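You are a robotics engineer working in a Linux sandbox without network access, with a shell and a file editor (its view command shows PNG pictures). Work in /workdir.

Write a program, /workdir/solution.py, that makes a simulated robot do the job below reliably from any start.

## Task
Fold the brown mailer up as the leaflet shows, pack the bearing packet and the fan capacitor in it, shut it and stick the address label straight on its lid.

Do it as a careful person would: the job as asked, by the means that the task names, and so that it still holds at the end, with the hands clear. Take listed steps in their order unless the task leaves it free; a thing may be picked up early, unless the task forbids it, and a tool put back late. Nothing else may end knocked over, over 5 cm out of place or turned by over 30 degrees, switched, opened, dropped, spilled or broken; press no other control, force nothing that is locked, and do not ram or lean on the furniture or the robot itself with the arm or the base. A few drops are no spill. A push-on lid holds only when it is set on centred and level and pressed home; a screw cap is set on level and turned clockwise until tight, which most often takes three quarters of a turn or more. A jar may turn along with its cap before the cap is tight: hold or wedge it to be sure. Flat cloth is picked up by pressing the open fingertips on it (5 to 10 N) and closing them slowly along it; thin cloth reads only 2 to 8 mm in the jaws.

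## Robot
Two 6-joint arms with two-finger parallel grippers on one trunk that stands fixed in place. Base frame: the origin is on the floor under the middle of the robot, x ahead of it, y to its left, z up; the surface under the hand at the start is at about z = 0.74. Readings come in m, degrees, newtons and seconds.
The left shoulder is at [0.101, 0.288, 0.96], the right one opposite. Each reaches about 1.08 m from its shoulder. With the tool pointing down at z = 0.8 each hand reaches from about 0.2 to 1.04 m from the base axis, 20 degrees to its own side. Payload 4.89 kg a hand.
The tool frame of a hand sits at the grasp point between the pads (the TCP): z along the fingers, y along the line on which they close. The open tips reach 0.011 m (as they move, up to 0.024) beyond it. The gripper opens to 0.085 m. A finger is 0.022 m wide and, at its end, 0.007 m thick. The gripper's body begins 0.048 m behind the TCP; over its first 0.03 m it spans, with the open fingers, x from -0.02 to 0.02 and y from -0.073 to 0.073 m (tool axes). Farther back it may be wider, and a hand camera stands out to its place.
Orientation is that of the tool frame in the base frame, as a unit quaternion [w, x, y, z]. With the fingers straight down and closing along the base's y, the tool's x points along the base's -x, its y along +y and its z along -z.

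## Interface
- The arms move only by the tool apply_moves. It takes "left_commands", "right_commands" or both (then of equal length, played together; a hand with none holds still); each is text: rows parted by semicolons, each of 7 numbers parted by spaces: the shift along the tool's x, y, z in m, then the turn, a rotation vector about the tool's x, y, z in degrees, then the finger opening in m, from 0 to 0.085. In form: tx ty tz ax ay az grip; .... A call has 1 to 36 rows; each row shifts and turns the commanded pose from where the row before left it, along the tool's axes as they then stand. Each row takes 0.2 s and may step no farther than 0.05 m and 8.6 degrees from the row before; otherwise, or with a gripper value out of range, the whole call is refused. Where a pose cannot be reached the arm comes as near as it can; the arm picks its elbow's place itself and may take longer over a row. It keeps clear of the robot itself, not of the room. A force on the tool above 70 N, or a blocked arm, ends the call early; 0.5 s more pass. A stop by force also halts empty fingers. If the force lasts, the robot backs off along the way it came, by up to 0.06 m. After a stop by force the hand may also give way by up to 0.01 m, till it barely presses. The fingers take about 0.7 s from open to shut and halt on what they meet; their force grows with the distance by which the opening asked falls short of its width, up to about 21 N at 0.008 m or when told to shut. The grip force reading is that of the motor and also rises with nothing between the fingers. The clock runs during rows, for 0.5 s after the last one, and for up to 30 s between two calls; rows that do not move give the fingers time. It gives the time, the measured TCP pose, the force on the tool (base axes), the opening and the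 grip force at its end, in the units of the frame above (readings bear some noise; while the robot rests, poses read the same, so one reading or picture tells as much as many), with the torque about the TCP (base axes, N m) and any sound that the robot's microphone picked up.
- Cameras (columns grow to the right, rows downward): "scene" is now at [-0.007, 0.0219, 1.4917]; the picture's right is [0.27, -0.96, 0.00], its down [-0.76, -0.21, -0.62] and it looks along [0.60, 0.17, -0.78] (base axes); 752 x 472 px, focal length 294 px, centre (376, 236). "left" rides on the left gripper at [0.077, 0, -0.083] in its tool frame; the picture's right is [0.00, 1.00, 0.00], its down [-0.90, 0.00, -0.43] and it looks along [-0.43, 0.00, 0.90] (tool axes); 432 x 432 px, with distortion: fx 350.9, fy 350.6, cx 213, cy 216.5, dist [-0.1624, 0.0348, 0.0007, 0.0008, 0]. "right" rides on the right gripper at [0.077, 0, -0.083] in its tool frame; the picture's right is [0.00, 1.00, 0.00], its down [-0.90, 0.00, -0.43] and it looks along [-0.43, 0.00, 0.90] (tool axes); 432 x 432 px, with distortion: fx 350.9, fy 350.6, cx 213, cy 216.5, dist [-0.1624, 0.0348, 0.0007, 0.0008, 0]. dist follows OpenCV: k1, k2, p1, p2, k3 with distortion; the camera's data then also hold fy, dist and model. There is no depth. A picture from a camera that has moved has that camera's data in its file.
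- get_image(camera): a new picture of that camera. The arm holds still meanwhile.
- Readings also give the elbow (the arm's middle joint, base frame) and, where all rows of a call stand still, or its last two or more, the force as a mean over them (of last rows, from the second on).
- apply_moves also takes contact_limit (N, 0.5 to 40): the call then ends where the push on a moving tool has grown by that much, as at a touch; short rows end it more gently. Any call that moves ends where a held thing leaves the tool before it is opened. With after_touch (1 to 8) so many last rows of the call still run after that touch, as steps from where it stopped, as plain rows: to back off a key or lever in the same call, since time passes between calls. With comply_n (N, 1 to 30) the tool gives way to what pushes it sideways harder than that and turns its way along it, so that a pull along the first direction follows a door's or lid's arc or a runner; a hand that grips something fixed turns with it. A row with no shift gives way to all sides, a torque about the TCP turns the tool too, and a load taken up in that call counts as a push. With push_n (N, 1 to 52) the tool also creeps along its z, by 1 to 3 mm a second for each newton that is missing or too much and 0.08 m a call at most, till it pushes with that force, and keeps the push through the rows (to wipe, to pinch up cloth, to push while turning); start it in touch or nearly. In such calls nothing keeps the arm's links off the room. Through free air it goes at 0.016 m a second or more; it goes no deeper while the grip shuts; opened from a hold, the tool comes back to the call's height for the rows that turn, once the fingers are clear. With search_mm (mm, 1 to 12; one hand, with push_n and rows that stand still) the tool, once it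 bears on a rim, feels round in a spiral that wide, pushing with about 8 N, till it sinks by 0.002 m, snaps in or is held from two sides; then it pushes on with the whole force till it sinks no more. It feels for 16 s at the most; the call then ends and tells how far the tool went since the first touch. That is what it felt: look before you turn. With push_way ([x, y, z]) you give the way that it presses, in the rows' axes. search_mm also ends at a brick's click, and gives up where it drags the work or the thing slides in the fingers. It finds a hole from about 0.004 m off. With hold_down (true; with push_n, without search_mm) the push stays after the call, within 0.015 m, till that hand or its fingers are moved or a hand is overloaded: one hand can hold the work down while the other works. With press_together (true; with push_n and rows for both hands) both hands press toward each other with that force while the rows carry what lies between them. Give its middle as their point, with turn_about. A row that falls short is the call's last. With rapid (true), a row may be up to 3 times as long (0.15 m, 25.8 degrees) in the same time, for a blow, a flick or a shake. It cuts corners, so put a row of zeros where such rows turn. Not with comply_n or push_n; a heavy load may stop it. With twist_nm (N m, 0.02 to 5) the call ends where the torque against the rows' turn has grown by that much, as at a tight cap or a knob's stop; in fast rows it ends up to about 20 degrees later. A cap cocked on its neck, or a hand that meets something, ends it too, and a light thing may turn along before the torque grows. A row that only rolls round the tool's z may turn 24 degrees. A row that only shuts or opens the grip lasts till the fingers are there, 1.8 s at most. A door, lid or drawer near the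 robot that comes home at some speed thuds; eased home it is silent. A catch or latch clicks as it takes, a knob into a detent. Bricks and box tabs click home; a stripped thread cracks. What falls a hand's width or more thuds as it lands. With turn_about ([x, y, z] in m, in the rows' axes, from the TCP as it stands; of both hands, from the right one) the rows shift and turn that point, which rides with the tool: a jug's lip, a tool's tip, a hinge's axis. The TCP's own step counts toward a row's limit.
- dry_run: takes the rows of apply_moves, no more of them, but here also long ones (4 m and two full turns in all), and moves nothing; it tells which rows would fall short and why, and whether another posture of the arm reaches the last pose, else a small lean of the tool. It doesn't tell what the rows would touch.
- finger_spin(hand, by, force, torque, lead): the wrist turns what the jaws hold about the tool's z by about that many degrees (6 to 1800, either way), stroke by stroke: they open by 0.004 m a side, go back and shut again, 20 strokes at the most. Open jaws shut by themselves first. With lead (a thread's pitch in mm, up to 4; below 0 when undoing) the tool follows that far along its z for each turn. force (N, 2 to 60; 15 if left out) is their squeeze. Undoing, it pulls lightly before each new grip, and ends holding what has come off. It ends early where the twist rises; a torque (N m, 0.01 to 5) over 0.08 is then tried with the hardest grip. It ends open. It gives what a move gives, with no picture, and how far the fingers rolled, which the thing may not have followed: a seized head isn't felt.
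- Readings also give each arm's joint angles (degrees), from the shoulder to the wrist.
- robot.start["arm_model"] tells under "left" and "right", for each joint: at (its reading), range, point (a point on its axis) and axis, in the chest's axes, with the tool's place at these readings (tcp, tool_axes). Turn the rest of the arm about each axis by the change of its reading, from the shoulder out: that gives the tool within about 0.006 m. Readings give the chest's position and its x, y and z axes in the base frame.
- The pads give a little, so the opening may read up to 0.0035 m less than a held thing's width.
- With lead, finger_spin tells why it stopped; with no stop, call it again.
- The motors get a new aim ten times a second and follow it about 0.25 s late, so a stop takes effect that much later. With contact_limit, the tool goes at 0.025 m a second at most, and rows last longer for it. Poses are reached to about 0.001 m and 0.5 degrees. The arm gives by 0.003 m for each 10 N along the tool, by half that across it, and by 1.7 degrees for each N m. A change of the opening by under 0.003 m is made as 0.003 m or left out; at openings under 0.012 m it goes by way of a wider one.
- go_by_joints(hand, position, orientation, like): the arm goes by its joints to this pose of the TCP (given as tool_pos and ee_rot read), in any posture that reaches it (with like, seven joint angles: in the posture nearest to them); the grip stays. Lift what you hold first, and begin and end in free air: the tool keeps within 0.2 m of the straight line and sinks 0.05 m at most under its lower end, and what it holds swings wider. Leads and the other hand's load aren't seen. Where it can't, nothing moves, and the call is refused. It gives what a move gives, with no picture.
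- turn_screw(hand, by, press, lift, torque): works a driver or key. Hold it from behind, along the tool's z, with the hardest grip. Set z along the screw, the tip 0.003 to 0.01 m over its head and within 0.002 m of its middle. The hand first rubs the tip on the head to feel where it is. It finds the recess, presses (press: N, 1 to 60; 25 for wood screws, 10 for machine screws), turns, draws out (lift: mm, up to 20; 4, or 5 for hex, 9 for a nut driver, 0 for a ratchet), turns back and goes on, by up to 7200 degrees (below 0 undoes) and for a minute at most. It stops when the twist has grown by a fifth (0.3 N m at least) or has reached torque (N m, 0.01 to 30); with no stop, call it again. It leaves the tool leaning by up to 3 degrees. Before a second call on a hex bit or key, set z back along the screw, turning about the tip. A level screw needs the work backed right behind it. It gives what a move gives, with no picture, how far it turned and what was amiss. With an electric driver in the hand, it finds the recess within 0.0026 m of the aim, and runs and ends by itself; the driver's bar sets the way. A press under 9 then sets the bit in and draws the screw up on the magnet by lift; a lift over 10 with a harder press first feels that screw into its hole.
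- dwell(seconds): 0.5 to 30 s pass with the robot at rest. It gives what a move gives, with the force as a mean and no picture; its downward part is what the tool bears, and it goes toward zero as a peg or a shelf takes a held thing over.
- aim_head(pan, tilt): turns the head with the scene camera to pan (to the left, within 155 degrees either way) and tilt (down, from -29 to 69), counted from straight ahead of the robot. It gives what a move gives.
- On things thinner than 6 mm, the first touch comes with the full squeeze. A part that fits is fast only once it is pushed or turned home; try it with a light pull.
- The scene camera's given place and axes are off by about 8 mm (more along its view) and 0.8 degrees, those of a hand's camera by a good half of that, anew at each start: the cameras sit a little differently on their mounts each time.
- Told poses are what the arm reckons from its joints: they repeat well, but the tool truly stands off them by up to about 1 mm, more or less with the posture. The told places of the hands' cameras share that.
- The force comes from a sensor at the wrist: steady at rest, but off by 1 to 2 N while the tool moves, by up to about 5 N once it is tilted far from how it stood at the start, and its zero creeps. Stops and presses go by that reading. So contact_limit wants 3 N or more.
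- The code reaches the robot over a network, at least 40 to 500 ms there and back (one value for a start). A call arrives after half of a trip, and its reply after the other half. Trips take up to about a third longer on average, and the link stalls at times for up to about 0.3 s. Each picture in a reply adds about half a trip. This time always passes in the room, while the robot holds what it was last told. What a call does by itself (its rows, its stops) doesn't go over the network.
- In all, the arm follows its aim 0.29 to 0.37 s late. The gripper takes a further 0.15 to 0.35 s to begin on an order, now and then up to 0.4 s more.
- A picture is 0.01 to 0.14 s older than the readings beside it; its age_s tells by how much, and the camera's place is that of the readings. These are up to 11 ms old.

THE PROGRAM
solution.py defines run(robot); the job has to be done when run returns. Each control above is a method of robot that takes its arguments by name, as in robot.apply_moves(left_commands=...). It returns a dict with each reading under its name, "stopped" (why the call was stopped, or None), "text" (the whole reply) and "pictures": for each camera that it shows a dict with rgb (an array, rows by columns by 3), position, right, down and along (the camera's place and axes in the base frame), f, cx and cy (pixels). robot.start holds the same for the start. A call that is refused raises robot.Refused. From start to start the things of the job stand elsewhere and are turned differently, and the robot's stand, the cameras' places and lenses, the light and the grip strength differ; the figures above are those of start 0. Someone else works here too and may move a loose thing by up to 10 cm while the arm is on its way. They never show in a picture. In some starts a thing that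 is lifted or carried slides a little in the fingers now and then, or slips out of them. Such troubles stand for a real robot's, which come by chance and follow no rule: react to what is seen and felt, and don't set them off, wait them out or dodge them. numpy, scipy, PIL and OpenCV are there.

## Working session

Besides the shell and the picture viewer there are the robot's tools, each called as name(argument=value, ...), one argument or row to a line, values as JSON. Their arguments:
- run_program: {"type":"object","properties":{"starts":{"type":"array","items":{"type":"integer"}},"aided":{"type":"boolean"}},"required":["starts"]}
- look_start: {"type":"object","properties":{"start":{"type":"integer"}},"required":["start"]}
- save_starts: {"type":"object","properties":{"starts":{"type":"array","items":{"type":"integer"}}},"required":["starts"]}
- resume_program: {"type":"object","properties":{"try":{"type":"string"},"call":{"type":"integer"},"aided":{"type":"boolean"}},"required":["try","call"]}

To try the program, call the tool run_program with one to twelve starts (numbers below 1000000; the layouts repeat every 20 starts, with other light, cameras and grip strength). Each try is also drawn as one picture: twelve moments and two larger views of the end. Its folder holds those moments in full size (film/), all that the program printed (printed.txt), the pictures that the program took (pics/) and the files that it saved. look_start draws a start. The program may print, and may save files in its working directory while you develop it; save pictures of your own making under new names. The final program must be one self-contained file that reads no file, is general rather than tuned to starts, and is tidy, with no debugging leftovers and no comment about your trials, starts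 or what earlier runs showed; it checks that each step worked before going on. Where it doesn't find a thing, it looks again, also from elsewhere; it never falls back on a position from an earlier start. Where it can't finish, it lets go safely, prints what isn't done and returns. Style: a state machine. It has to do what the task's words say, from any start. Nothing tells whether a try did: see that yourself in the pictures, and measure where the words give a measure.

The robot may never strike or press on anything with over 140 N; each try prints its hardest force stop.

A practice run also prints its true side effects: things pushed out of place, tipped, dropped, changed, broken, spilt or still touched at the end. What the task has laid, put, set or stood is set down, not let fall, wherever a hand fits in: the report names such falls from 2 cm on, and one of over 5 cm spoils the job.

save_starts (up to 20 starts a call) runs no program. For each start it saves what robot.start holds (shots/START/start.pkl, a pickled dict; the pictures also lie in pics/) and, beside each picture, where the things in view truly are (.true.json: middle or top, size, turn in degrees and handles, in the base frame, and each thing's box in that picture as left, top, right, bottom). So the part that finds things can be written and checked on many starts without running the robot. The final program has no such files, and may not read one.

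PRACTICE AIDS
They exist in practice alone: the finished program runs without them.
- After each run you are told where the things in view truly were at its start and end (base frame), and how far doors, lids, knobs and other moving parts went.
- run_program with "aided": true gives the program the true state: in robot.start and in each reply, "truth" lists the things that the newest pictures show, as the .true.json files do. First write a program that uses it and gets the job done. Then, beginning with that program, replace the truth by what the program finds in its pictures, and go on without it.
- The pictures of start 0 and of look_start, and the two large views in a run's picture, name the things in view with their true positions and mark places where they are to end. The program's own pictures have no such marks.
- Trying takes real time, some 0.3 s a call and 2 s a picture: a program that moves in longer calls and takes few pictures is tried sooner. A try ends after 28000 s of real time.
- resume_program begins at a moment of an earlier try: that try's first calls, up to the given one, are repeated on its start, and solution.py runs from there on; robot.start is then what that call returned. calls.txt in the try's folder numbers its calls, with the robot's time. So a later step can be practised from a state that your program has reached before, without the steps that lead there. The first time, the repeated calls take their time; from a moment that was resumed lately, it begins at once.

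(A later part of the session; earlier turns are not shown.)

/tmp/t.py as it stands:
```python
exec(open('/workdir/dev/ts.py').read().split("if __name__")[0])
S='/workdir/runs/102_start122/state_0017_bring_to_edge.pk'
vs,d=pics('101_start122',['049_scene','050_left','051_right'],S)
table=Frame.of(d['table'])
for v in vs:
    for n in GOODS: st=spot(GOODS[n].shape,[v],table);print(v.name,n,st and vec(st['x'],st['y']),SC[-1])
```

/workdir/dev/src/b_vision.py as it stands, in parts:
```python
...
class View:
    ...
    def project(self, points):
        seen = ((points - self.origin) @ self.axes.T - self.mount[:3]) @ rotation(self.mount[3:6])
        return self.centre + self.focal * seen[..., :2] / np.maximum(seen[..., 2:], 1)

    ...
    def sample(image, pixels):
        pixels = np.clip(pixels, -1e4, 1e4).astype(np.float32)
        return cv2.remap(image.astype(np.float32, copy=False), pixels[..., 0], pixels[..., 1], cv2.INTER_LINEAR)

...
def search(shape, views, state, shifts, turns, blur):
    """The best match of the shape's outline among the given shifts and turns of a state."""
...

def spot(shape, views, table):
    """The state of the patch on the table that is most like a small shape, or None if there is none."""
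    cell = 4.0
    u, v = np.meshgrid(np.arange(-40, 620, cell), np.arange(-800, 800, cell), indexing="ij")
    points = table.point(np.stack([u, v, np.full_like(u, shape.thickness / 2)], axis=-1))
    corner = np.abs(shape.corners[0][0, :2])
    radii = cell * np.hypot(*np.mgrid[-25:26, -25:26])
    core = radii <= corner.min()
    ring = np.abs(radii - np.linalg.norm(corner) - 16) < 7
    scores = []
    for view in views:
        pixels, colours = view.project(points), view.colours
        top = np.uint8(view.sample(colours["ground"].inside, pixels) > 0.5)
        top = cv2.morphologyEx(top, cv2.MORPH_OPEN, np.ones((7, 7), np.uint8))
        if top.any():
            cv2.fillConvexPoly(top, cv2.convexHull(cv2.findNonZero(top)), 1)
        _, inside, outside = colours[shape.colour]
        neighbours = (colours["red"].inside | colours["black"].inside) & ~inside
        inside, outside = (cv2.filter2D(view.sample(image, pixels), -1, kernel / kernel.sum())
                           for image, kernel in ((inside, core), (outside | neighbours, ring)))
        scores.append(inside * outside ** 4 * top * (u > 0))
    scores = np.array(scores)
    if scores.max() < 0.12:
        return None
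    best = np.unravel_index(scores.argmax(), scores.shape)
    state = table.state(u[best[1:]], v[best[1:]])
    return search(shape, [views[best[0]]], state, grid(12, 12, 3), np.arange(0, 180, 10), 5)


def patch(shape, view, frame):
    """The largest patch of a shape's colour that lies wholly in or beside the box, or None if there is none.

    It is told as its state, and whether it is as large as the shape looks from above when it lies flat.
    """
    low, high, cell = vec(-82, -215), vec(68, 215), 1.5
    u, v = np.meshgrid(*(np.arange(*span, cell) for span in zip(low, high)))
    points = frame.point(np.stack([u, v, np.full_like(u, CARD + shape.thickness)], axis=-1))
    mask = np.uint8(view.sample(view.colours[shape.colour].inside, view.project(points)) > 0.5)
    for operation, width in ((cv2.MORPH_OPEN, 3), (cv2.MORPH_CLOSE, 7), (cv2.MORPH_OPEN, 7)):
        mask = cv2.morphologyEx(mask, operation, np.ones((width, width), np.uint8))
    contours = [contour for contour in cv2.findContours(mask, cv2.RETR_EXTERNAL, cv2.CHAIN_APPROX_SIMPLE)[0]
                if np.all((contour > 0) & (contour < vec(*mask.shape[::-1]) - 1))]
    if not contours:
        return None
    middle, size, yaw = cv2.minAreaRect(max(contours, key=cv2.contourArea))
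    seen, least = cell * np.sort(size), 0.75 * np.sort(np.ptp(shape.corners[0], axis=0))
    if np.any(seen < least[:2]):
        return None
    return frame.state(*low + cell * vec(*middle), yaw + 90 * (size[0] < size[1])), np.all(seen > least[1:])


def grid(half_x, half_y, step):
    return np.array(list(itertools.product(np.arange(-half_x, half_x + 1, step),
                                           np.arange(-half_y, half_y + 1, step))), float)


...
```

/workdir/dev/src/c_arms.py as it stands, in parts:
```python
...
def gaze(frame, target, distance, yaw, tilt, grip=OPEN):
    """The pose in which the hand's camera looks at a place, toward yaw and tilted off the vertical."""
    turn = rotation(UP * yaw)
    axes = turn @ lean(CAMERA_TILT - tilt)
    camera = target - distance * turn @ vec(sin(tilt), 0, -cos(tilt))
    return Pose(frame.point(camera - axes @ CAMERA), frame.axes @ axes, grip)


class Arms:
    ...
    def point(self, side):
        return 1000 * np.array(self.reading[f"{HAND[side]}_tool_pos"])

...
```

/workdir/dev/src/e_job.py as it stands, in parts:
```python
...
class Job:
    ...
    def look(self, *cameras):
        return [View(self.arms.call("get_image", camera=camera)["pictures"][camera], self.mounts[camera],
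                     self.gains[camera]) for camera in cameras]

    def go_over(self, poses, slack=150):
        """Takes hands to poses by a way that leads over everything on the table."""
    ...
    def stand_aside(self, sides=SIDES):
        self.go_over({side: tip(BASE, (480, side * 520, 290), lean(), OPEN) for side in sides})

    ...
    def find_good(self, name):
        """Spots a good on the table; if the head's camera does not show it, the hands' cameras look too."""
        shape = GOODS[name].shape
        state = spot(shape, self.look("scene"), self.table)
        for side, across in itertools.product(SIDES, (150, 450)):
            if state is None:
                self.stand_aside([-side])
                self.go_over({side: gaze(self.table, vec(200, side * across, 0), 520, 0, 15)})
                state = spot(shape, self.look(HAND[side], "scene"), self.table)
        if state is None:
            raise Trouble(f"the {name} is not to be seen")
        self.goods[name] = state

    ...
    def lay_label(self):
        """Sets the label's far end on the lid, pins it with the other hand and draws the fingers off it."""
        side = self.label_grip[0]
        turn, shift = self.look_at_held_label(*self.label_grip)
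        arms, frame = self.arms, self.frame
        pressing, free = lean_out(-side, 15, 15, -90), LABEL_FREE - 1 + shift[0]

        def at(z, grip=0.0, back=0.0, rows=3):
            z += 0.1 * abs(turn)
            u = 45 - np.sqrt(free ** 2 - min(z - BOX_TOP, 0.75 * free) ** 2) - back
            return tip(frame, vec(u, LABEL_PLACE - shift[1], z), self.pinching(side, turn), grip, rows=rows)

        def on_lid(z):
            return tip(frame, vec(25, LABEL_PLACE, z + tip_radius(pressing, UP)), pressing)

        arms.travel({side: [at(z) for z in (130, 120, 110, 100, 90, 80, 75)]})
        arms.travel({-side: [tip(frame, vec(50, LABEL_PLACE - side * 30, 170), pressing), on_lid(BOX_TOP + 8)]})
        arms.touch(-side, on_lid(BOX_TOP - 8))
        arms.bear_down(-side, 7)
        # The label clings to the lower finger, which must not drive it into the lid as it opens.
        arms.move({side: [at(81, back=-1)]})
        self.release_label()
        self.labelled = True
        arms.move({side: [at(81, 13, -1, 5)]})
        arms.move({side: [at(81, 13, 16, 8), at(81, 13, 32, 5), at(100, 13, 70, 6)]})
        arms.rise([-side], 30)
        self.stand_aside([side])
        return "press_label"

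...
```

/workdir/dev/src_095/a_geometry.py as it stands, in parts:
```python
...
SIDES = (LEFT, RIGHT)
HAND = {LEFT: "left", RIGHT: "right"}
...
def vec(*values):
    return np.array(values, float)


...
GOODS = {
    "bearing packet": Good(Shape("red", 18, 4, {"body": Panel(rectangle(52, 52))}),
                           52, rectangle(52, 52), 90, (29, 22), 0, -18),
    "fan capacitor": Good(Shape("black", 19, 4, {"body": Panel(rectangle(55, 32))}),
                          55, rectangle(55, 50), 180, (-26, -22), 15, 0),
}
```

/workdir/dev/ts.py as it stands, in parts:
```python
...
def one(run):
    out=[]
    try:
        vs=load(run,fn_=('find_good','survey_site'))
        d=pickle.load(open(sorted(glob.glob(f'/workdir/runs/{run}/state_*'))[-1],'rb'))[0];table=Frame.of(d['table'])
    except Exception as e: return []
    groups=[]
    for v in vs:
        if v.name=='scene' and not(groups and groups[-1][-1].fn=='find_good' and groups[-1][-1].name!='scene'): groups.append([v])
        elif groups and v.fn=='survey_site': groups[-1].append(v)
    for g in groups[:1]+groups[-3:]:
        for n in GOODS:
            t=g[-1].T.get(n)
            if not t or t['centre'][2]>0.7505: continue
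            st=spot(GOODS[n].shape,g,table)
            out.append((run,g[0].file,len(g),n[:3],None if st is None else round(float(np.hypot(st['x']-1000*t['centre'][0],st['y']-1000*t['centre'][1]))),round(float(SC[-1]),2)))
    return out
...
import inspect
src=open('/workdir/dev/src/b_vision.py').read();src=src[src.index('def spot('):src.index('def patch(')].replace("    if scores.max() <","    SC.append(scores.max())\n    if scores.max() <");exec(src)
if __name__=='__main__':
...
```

resume_program(
  try="101_start125",
  call=362,
  aided=true,
)

```text
start 125: the program ran to its end; ended at 761 s after 11 calls; force stops 0; side effects: spares label is still touched; spares box lid is still touched; picture: runs/106_start125/film.png
truly, at the start (base frame, m): brown mailer middle [0.65, 0.256, 0.741], turned -100.0 degrees; bearing packet middle [0.669, 0.552, 0.749], turned -132.0 degrees; brown mailer inside top [0.654, 0.256, 0.743], turned -100.0 degrees; fan capacitor middle [0.881, 0.46, 0.749], turned 125.0 degrees; address label middle [0.792, -0.137, 0.81], turned -97.0 degrees; brown mailer left inner wall middle [0.685, 0.452, 0.741], turned to 0.0 degrees (shut 90.0, open 0.0); brown mailer right inner wall middle [0.615, 0.06, 0.741], turned to 0.0 degrees (shut 90.0, open 0.0); brown mailer left front ear middle [0.581, 0.393, 0.741], turned to -0.0 degrees (shut 90.0, open 0.0); brown mailer left wall top middle [0.679, 0.419, 0.741], turned to 0.0 degrees (shut 90.0, open 0.0); brown mailer right wall top middle [0.621, 0.094, 0.741], turned to 0.0 degrees (shut 90.0, open 0.0); brown mailer left outer wall middle [0.672, 0.384, 0.741], turned to 0.0 degrees (shut 90.0, open 0.0); brown mailer right outer wall middle [0.627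, 0.128, 0.741], turned to 0.0 degrees (shut 90.0, open 0.0); brown mailer right back ear middle [0.719, 0.12, 0.741], turned to 0.0 degrees (shut 90.0, open 0.0); label feeder middle [0.847, -0.144, 0.792], turned -97.0 degrees; brown mailer right front ear middle [0.538, 0.152, 0.741], turned to -0.0 degrees (shut 90.0, open 0.0); brown mailer right lid wing middle [0.813, 0.115, 0.741], turned to 0.0 degrees (shut 90.0, open 0.0)
truly, at the end (base frame, m): brown mailer middle [0.59, 0.09, 0.741], turned -91.0 degrees; address label middle [0.588, 0.067, 0.805], turned -91.0 degrees; brown mailer lid middle [0.591, 0.09, 0.802], turned to 91.5 degrees (shut 90.0, open 0.0); brown mailer back wall middle [0.651, 0.09, 0.773], turned to 90.7 degrees (shut 90.0, open 0.0); brown mailer right wall top middle [0.589, -0.005, 0.805], turned to 82.5 degrees (shut 90.0, open 0.0); brown mailer right lid wing middle [0.589, 0.003, 0.779], turned to 89.0 degrees (shut 90.0, open 0.0); brown mailer front wall middle [0.528, 0.091, 0.773], turned to 89.3 degrees (shut 90.0, open 0.0); brown mailer right inner wall middle [0.589, -0.001, 0.774], turned to 96.8 degrees (shut 90.0, open 0.0); brown mailer tuck flap middle [0.531, 0.091, 0.772], turned to 88.1 degrees (shut 90.0, open 0.0); brown mailer right outer wall middle [0.589, -0.008, 0.773], turned to 89.6 degrees (shut 90.0, open 0.0); brown mailer left wall top middle [0.591, 0.186, 0.805], turned to 81.4 degrees (shut 90.0, open 0.0); brown mailer right front ear middle [0.554, -0.004, 0.772], turned to 89.5 degrees (shut 90.0, open 0.0); brown mailer left inner wall middle [0.591, 0.182, 0.775], turned to 97.9 degrees (shut 90.0, open 0.0); brown mailer left outer wall middle [0.591, 0.189, 0.773], turned to 89.6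 degrees (shut 90.0, open 0.0); label feeder middle [0.847, -0.144, 0.792], turned -97.0 degrees
truly, parts that move: brown mailer left inner wall turns from 90 (shut) to 0 (open) degrees: 0 at the start, 0 to 97.9 on the way, 97.9 at the end; brown mailer right inner wall turns from 90 (shut) to 0 (open) degrees: 0 at the start, 0 to 96.9 on the way, 96.8 at the end; brown mailer left front ear turns from 90 (shut) to 0 (open) degrees: -0 at the start, -0 to -0 on the way, -0 at the end; brown mailer left wall top turns from 90 (shut) to 0 (open) degrees: 0 at the start, 0 to 81.4 on the way, 81.4 at the end; brown mailer right wall top turns from 90 (shut) to 0 (open) degrees: 0 at the start, 0 to 82.5 on the way, 82.5 at the end; brown mailer left outer wall turns from 90 (shut) to 0 (open) degrees: 0 at the start, 0 to 89.6 on the way, 89.6 at the end; brown mailer right outer wall turns from 90 (shut) to 0 (open) degrees: 0 at the start, 0 to 89.6 on the way, 89.6 at the end; brown mailer right back ear turns from 90 (shut) to 0 (open) degrees: 0 at the start, 0 to 0 on the way, 0 at the end
0 [array([ 23.3, -20.9,  67.9]), array([-31.2, -23.3,  74.6])] [-1.5  2.1  7.1] [ 0.4  0.6 -2.4] 0.4 [('label', [0.589, 0.067, 0.813], 2), ('r lid', 90.9, None)]
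1 [array([ 23.8, -20.8,  67.8]), array([-29.5, -23.5,  81.3])] [-1.9  1.6  7.4] [-0.1 -0.7 -1. ] 0.4 [('label', [0.59, 0.067, 0.816], 16), ('r lid', 91.5, None)]
2 [array([ 23.8, -20.8,  67.5]), array([-29.5, -23.2,  80.3])] [-1.8  1.6  7.4] [ 0.9  0.1 -1.4] 12.7 [('label', [0.589, 0.067, 0.813], 12), ('r lid', 91.5, None)]
3 [array([ 23.8, -20.8,  67.5]), array([-93.6, -23.8,  99.7])] [-1.7  1.5  7.5] [ 1.3  0.2 -1.1] 12.7 [('label', [0.588, 0.067, 0.805], 3), ('r lid', 91.5, None)]
```

```bash
cd /workdir; python3 - <<'E'
import cv2,numpy as np,glob
d=sorted(glob.glob('runs/1*_start125'))[-1]+'/'
rows=[np.hstack([cv2.imread(f'{d}{c}{k}.png')[::-1,::-1][30:290,70:432] for k in (0,1,2,3)]) for c in('left','right')]
cv2.imwrite('dev/v.png',np.vstack(rows))
E
```

```text
(no output)
```

View /workdir/dev/v.png

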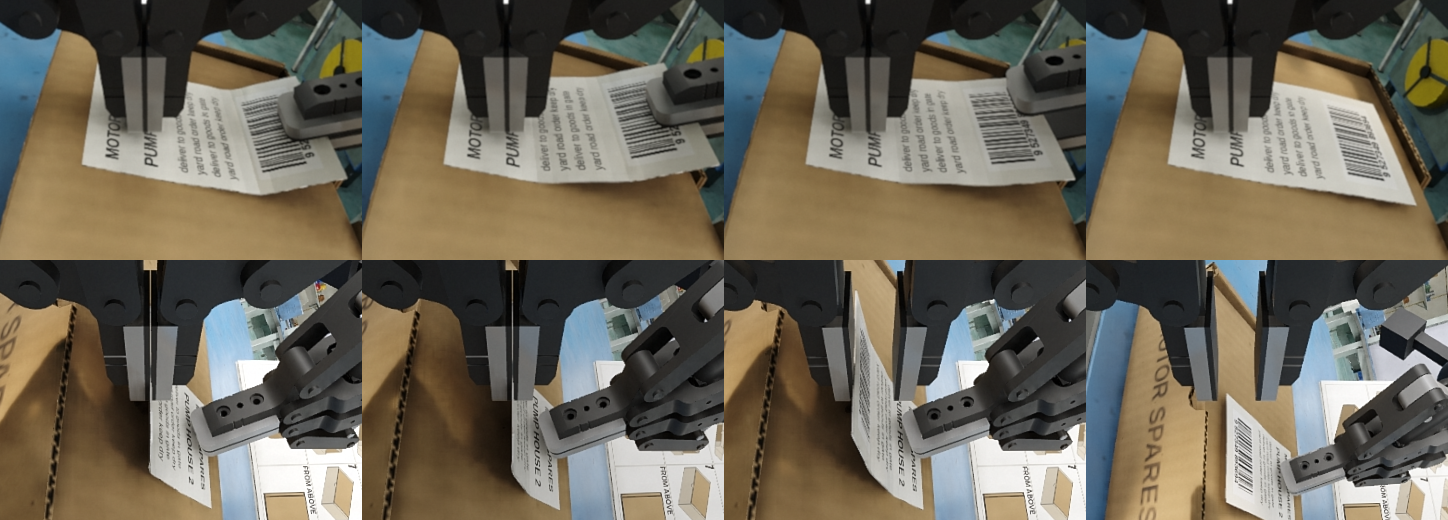

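```bash
cd /workdir; python3 - <<'E'
p='dev/src/b_vision.py';s=open(p).read()
a=s.index('def spot(');b=s.index('def patch(')
s=s[:a]+'''def spot(shape, views, table, likeness=0.45):
    """The state of the patch on the table that is most like a small shape, or None if none is like enough."""
    cell = 4.0
    u, v = np.meshgrid(np.arange(-40, 620, cell), np.arange(-800, 800, cell), indexing="ij")
    points = table.point(np.stack([u, v, np.full_like(u, shape.thickness / 2)], axis=-1))
    corner = np.abs(shape.corners[0][0, :2])
    radii = cell * np.hypot(*np.mgrid[-25:26, -25:26])
    core = radii <= corner.min()
    ring = np.abs(radii - np.linalg.norm(corner) - 16) < 7
    scores = []
    for view in views:
        pixels, colours = view.project(points), view.colours
        top = np.uint8(view.sample(colours["ground"].inside, pixels) > 0.5)
        top = cv2.morphologyEx(top, cv2.MORPH_OPEN, np.ones((7, 7), np.uint8))
        if top.any():
            cv2.fillConvexPoly(top, cv2.convexHull(cv2.findNonZero(top)), 1)
        _, inside, outside = colours[shape.colour]
        around = outside | (colours["red"].inside | colours["black"].inside) & ~inside
        filled, ringed = (cv2.filter2D(view.sample(image, pixels), -1, kernel / kernel.sum())
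                          for image, kernel in ((off_border(inside), core), (around, ring)))
        scores.append(filled * ringed ** 4 * top * (u > 0))
    scores = np.array(scores)
    if scores.max() < likeness:
        return None
    best = np.unravel_index(scores.argmax(), scores.shape)
    state = table.state(u[best[1:]], v[best[1:]])
    return search(shape, [views[best[0]]], state, grid(12, 12, 3), np.arange(0, 180, 10), 5)


def off_border(mask):
    """A mask without the parts that reach its border, as a hand's own fingers do."""
    numbers = cv2.connectedComponents(np.uint8(mask))[1]
    return (mask > 0) & ~np.isin(numbers, [*numbers[[0, -1]].flat, *numbers[:, [0, -1]].flat])


'''+s[b:]
s=s.replace('''    contours = [contour for contour in cv2.findContours(mask, cv2.RETR_EXTERNAL, cv2.CHAIN_APPROX_SIMPLE)[0]
                if np.all((contour > 0) & (contour < vec(*mask.shape[::-1]) - 1))]
''','''    contours = cv2.findContours(np.uint8(off_border(mask)), cv2.RETR_EXTERNAL, cv2.CHAIN_APPROX_SIMPLE)[0]
''')
open(p,'w').write(s)
p='dev/src/e_job.py';s=open(p).read()
s=s.replace('''        """Spots a good on the table; if the head's camera does not show it, the hands' cameras look too."""
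        shape = GOODS[name].shape
        state = spot(shape, self.look("scene"), self.table)
        for side, across in itertools.product(SIDES, (150, 450)):
            if state is None:
                self.stand_aside([-side])
                self.go_over({side: gaze(self.table, vec(200, side * across, 0), 520, 0, 15)})
                state = spot(shape, self.look(HAND[side], "scene"), self.table)
        if state is None:
''','''        """Spots a good on the table; unless the head's camera shows it plainly, the hands' cameras look too."""
        shape, views = GOODS[name].shape, self.look("scene")
        for side, across in itertools.product(SIDES, (150, 450)):
            if spot(shape, views, self.table):
                break
            self.stand_aside([-side])
            self.go_over({side: gaze(self.table, vec(200, side * across, 0), 520, 0, 15)})
            views += self.look(HAND[side], "scene")
        state = spot(shape, views, self.table, likeness=0.12)
        if state is None:
''')
s=s.replace('''(130, 120, 110, 100, 90, 80, 75)]})''','''(130, 120, 110, 100, 90, 78)]})''')
s=s.replace('''        # The label clings to the lower finger, which must not drive it into the lid as it opens.
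''','''        # The label's end goes down with the lower finger as that opens, and must not be driven into the lid.
''')
open(p,'w').write(s)
E
sed -i 's/st=spot(GOODS\[n\].shape,g,table)/st=spot(GOODS[n].shape,g,table,0.12)/' dev/ts.py
timeout 570 python3 dev/ts.py; sed -i 's/\[v\],table)/[v],table,0.01)/' /tmp/t.py; python3 /tmp/t.py; dev/mk; awk 'length>120{print FILENAME": "FNR}' dev/src/*.py
```

```text
44 310 [('073_start39', 'p0207', 1, 'bea', 40, 0.21), ('081_start23', 'p0255', 1, 'bea', None, 0.12), ('081_start23', 'p0259', 1, 'bea', 43, 0.13)]
bea [0.68, 0.74, 0.94, 1.0, 1.0]
fan [0.28, 0.56, 0.97, 1.0, 1.0]
scene bearing packet [439.6 357.1] 0.99335027
scene fan capacitor [426.1 287. ] 0.886533
left bearing packet [446.7 359.2] 0.8680852
left fan capacitor [462.6 355.4] 0.10166333
right bearing packet None 0.0
right fan capacitor None 0.0
```

```bash
cd /workdir; dev/mk runs/102_start122/state_0017_bring_to_edge.pk
```

```text
(no output)
```

resume_program(
  try="101_start122",
  call=33,
  aided=true,
)

```text
start 122: the program ran to its end; ended at 976 s after 397 calls; force stops 1, the hardest at 70 N; side effects: none; picture: runs/107_start122/film.png
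truly, at the start (base frame, m): brown mailer middle [0.589, 0.108, 0.741], turned 167.0 degrees; bearing packet middle [0.444, 0.358, 0.749], turned 59.0 degrees; brown mailer inside top [0.588, 0.104, 0.743], turned 167.0 degrees; fan capacitor middle [0.431, 0.257, 0.749], turned -53.0 degrees; address label middle [0.721, -0.198, 0.81], turned -126.0 degrees; brown mailer tuck flap middle [0.529, -0.158, 0.741], turned to -0.0 degrees (shut 90.0, open 0.0); brown mailer lid middle [0.548, -0.072, 0.741], turned to -0.0 degrees (shut 90.0, open 0.0); brown mailer left lid wing middle [0.656, -0.098, 0.741], turned to 0.0 degrees (shut 90.0, open 0.0); brown mailer right lid wing middle [0.44, -0.049, 0.741], turned to 0.0 degrees (shut 90.0, open 0.0); brown mailer back wall middle [0.568, 0.017, 0.741], turned to -0.0 degrees (shut 90.0, open 0.0); brown mailer front wall middle [0.609, 0.198, 0.741], turned to 0.0 degrees (shut 90.0, open 0.0); brown mailer left back ear middle [0.688, -0.009, 0.741], turned to 0.0 degrees (shut 90.0, open 0.0); brown mailer right back ear middle [0.449, 0.045, 0.741], turned to 0.0 degrees (shut 90.0, open 0.0); label feeder middle [0.765, -0.23, 0.792], turned -126.0 degrees; brown mailer right front ear middle [0.49, 0.224, 0.741], turned to -0.0 degrees (shut 90.0, open 0.0); brown mailer left front ear middle [0.729, 0.17, 0.741], turned to -0.0 degrees (shut 90.0, open 0.0)
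truly, at the end (base frame, m): address label middle [0.55, 0.07, 0.804], turned -90.0 degrees; brown mailer left wall top middle [0.551, 0.186, 0.805], turned to 83.0 degrees (shut 90.0, open 0.0); brown mailer left outer wall middle [0.551, 0.189, 0.773], turned to 89.6 degrees (shut 90.0, open 0.0); brown mailer left inner wall middle [0.551, 0.182, 0.774], turned to 96.3 degrees (shut 90.0, open 0.0); brown mailer left lid wing middle [0.551, 0.178, 0.779], turned to 89.0 degrees (shut 90.0, open 0.0)
truly, parts that move: brown mailer tuck flap turns from 90 (shut) to 0 (open) degrees: -0 at the start, -0 to 109.6 on the way, 88.1 at the end; brown mailer lid turns from 90 (shut) to 0 (open) degrees: -0 at the start, -0.2 to 91.5 on the way, 91.5 at the end; brown mailer left lid wing turns from 90 (shut) to 0 (open) degrees: 0 at the start, 0 to 96.1 on the way, 89 at the end; brown mailer right lid wing turns from 90 (shut) to 0 (open) degrees: 0 at the start, 0 to 92.9 on the way, 89 at the end; brown mailer back wall turns from 90 (shut) to 0 (open) degrees: -0 at the start, -0.5 to 149.2 on the way, 90.7 at the end; brown mailer front wall turns from 90 (shut) to 0 (open) degrees: 0 at the start, -1 to 150 on the way, 89.4 at the end; brown mailer left back ear turns from 90 (shut) to 0 (open) degrees: 0 at the start, -32.2 to 141.2 on the way, 89.6 at the end; brown mailer right back ear turns from 90 (shut) to 0 (open) degrees: 0 at the start, -32.2 to 143.7 on the way, 89.6 at the end
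```

```bash
cd /workdir; dev/l 'pick|look_closely|lay_label|TROUBLE|END|stuck' 107 | cut -c1-170
```

```text
== 107_start122
#240 [577] look_closely:1541 l:21.4,383.9,194.2 F=-1,0,1 w=85.0
   SEEN look_closely bearing packet 443.1,358.2,59.0 err -0.9,0.2,0.0
#242 [582] pick:1584 l:10.4,385.1,69.3 F=-0,0,-0 w=76.0
#244 [584] pick:1591 l:10.9,385.0,39.7 F=-0,0,-0 w=76.0
#245 [587] pick:1592 l:11.1,385.2,14.3 F=-0,0,-0 w=76.0
#246 [590] pick:1593 l:12.1,386.8,8.5 F=0,0,0 w=52.5
#247 [592] pick:1594 l:12.3,387.1,32.5 F=0,0,-2 w=52.5 | packet@444,359,33,59,0
   SEEN pick bearing packet 444.0,359.1,59.6 
#266 [632] look_closely:1541 l:8.1,313.2,194.8 F=-0,0,1 w=85.0
   SEEN look_closely fan capacitor 425.8,284.3,128.0 err -4.2,-2.7,1.0
#268 [636] pick:1584 l:-7.3,312.1,69.1 F=-1,0,-0 w=79.3
#270 [638] pick:1591 l:-6.3,312.1,41.0 F=-0,-0,0 w=79.3
#271 [641] pick:1592 l:-6.1,312.2,15.1 F=-1,1,1 w=79.3
#272 [644] pick:1593 l:-6.1,312.3,8.7 F=-1,1,1 w=56.0
#273 [645] pick:1594 l:-6.1,312.2,33.2 F=-1,1,-1 w=56.0 | capacitor@430,287,34,-52,1
   SEEN pick fan capacitor 427.1,284.2,127.8 
STATE lay_label call 353
#356 [848] lay_label:1818 r:-25.9,-19.5,77.3 F=0,-1,-1 w=0.5 | label@552,70,75,-90,7
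#357 [851] lay_label:1819 l:25.4,-21.1,78.7 F=-0,2,1
#358 [854] lay_label:1820 l:24.0,-21.0,68.2 F=-1,1,2 STOP stopped in row 14 (left hand): the force on the tool changed by as muc | label@551,70,75,-90,11
#359 [856] lay_label:1821 l:24.0,-21.1,67.8 F=-2,1,6
#360 [858] lay_label:1823 l:24.2,-21.0,67.8 F=-1,2,6 r:-24.9,-19.8,80.8 F=-3,-2,-0 w=0.5 | label@552,70,76,-90,17
#361 [860] lay_label:1826 l:24.4,-21.1,67.8 F=-2,2,6 r:-24.6,-19.9,80.7 F=-1,-2,-1 w=12.7 | label@551,70,73,-90,12
#362 [865] lay_label:1827 l:24.5,-21.1,67.7 F=-2,1,6 r:-88.6,-20.6,98.7 F=-1,-2,-2 w=12.7 | label@550,70,65,-90,3
#363 [866] lay_label:1828 l:23.5,-21.6,95.4 F=0,2,1
   SEEN stuck label -0.0,-20.9,0.6 true -1.0,-21.0,0.0
   SEEN stuck label 0.3,-20.8,0.2 true -1.0,-21.0,0.0
END done {'survey': 1, 'bring_to_edge': 3, 'inspect': 4, 'fold_back_wall': 1, 'fold_front_wall': 1, 'fold_ears': 2, 'fold_side_wall': 2, 'move_box': 2, 'pack': 3, 'fold_w
```

```bash
cd /workdir; dev/l 'above 70|70 N' 107 | cut -c1-200; dev/mk clean; cp solution.py dev/clean_108.py; rm -rf dev/src_108; cp -r dev/src dev/src_108
```

```text
== 107_start122
```

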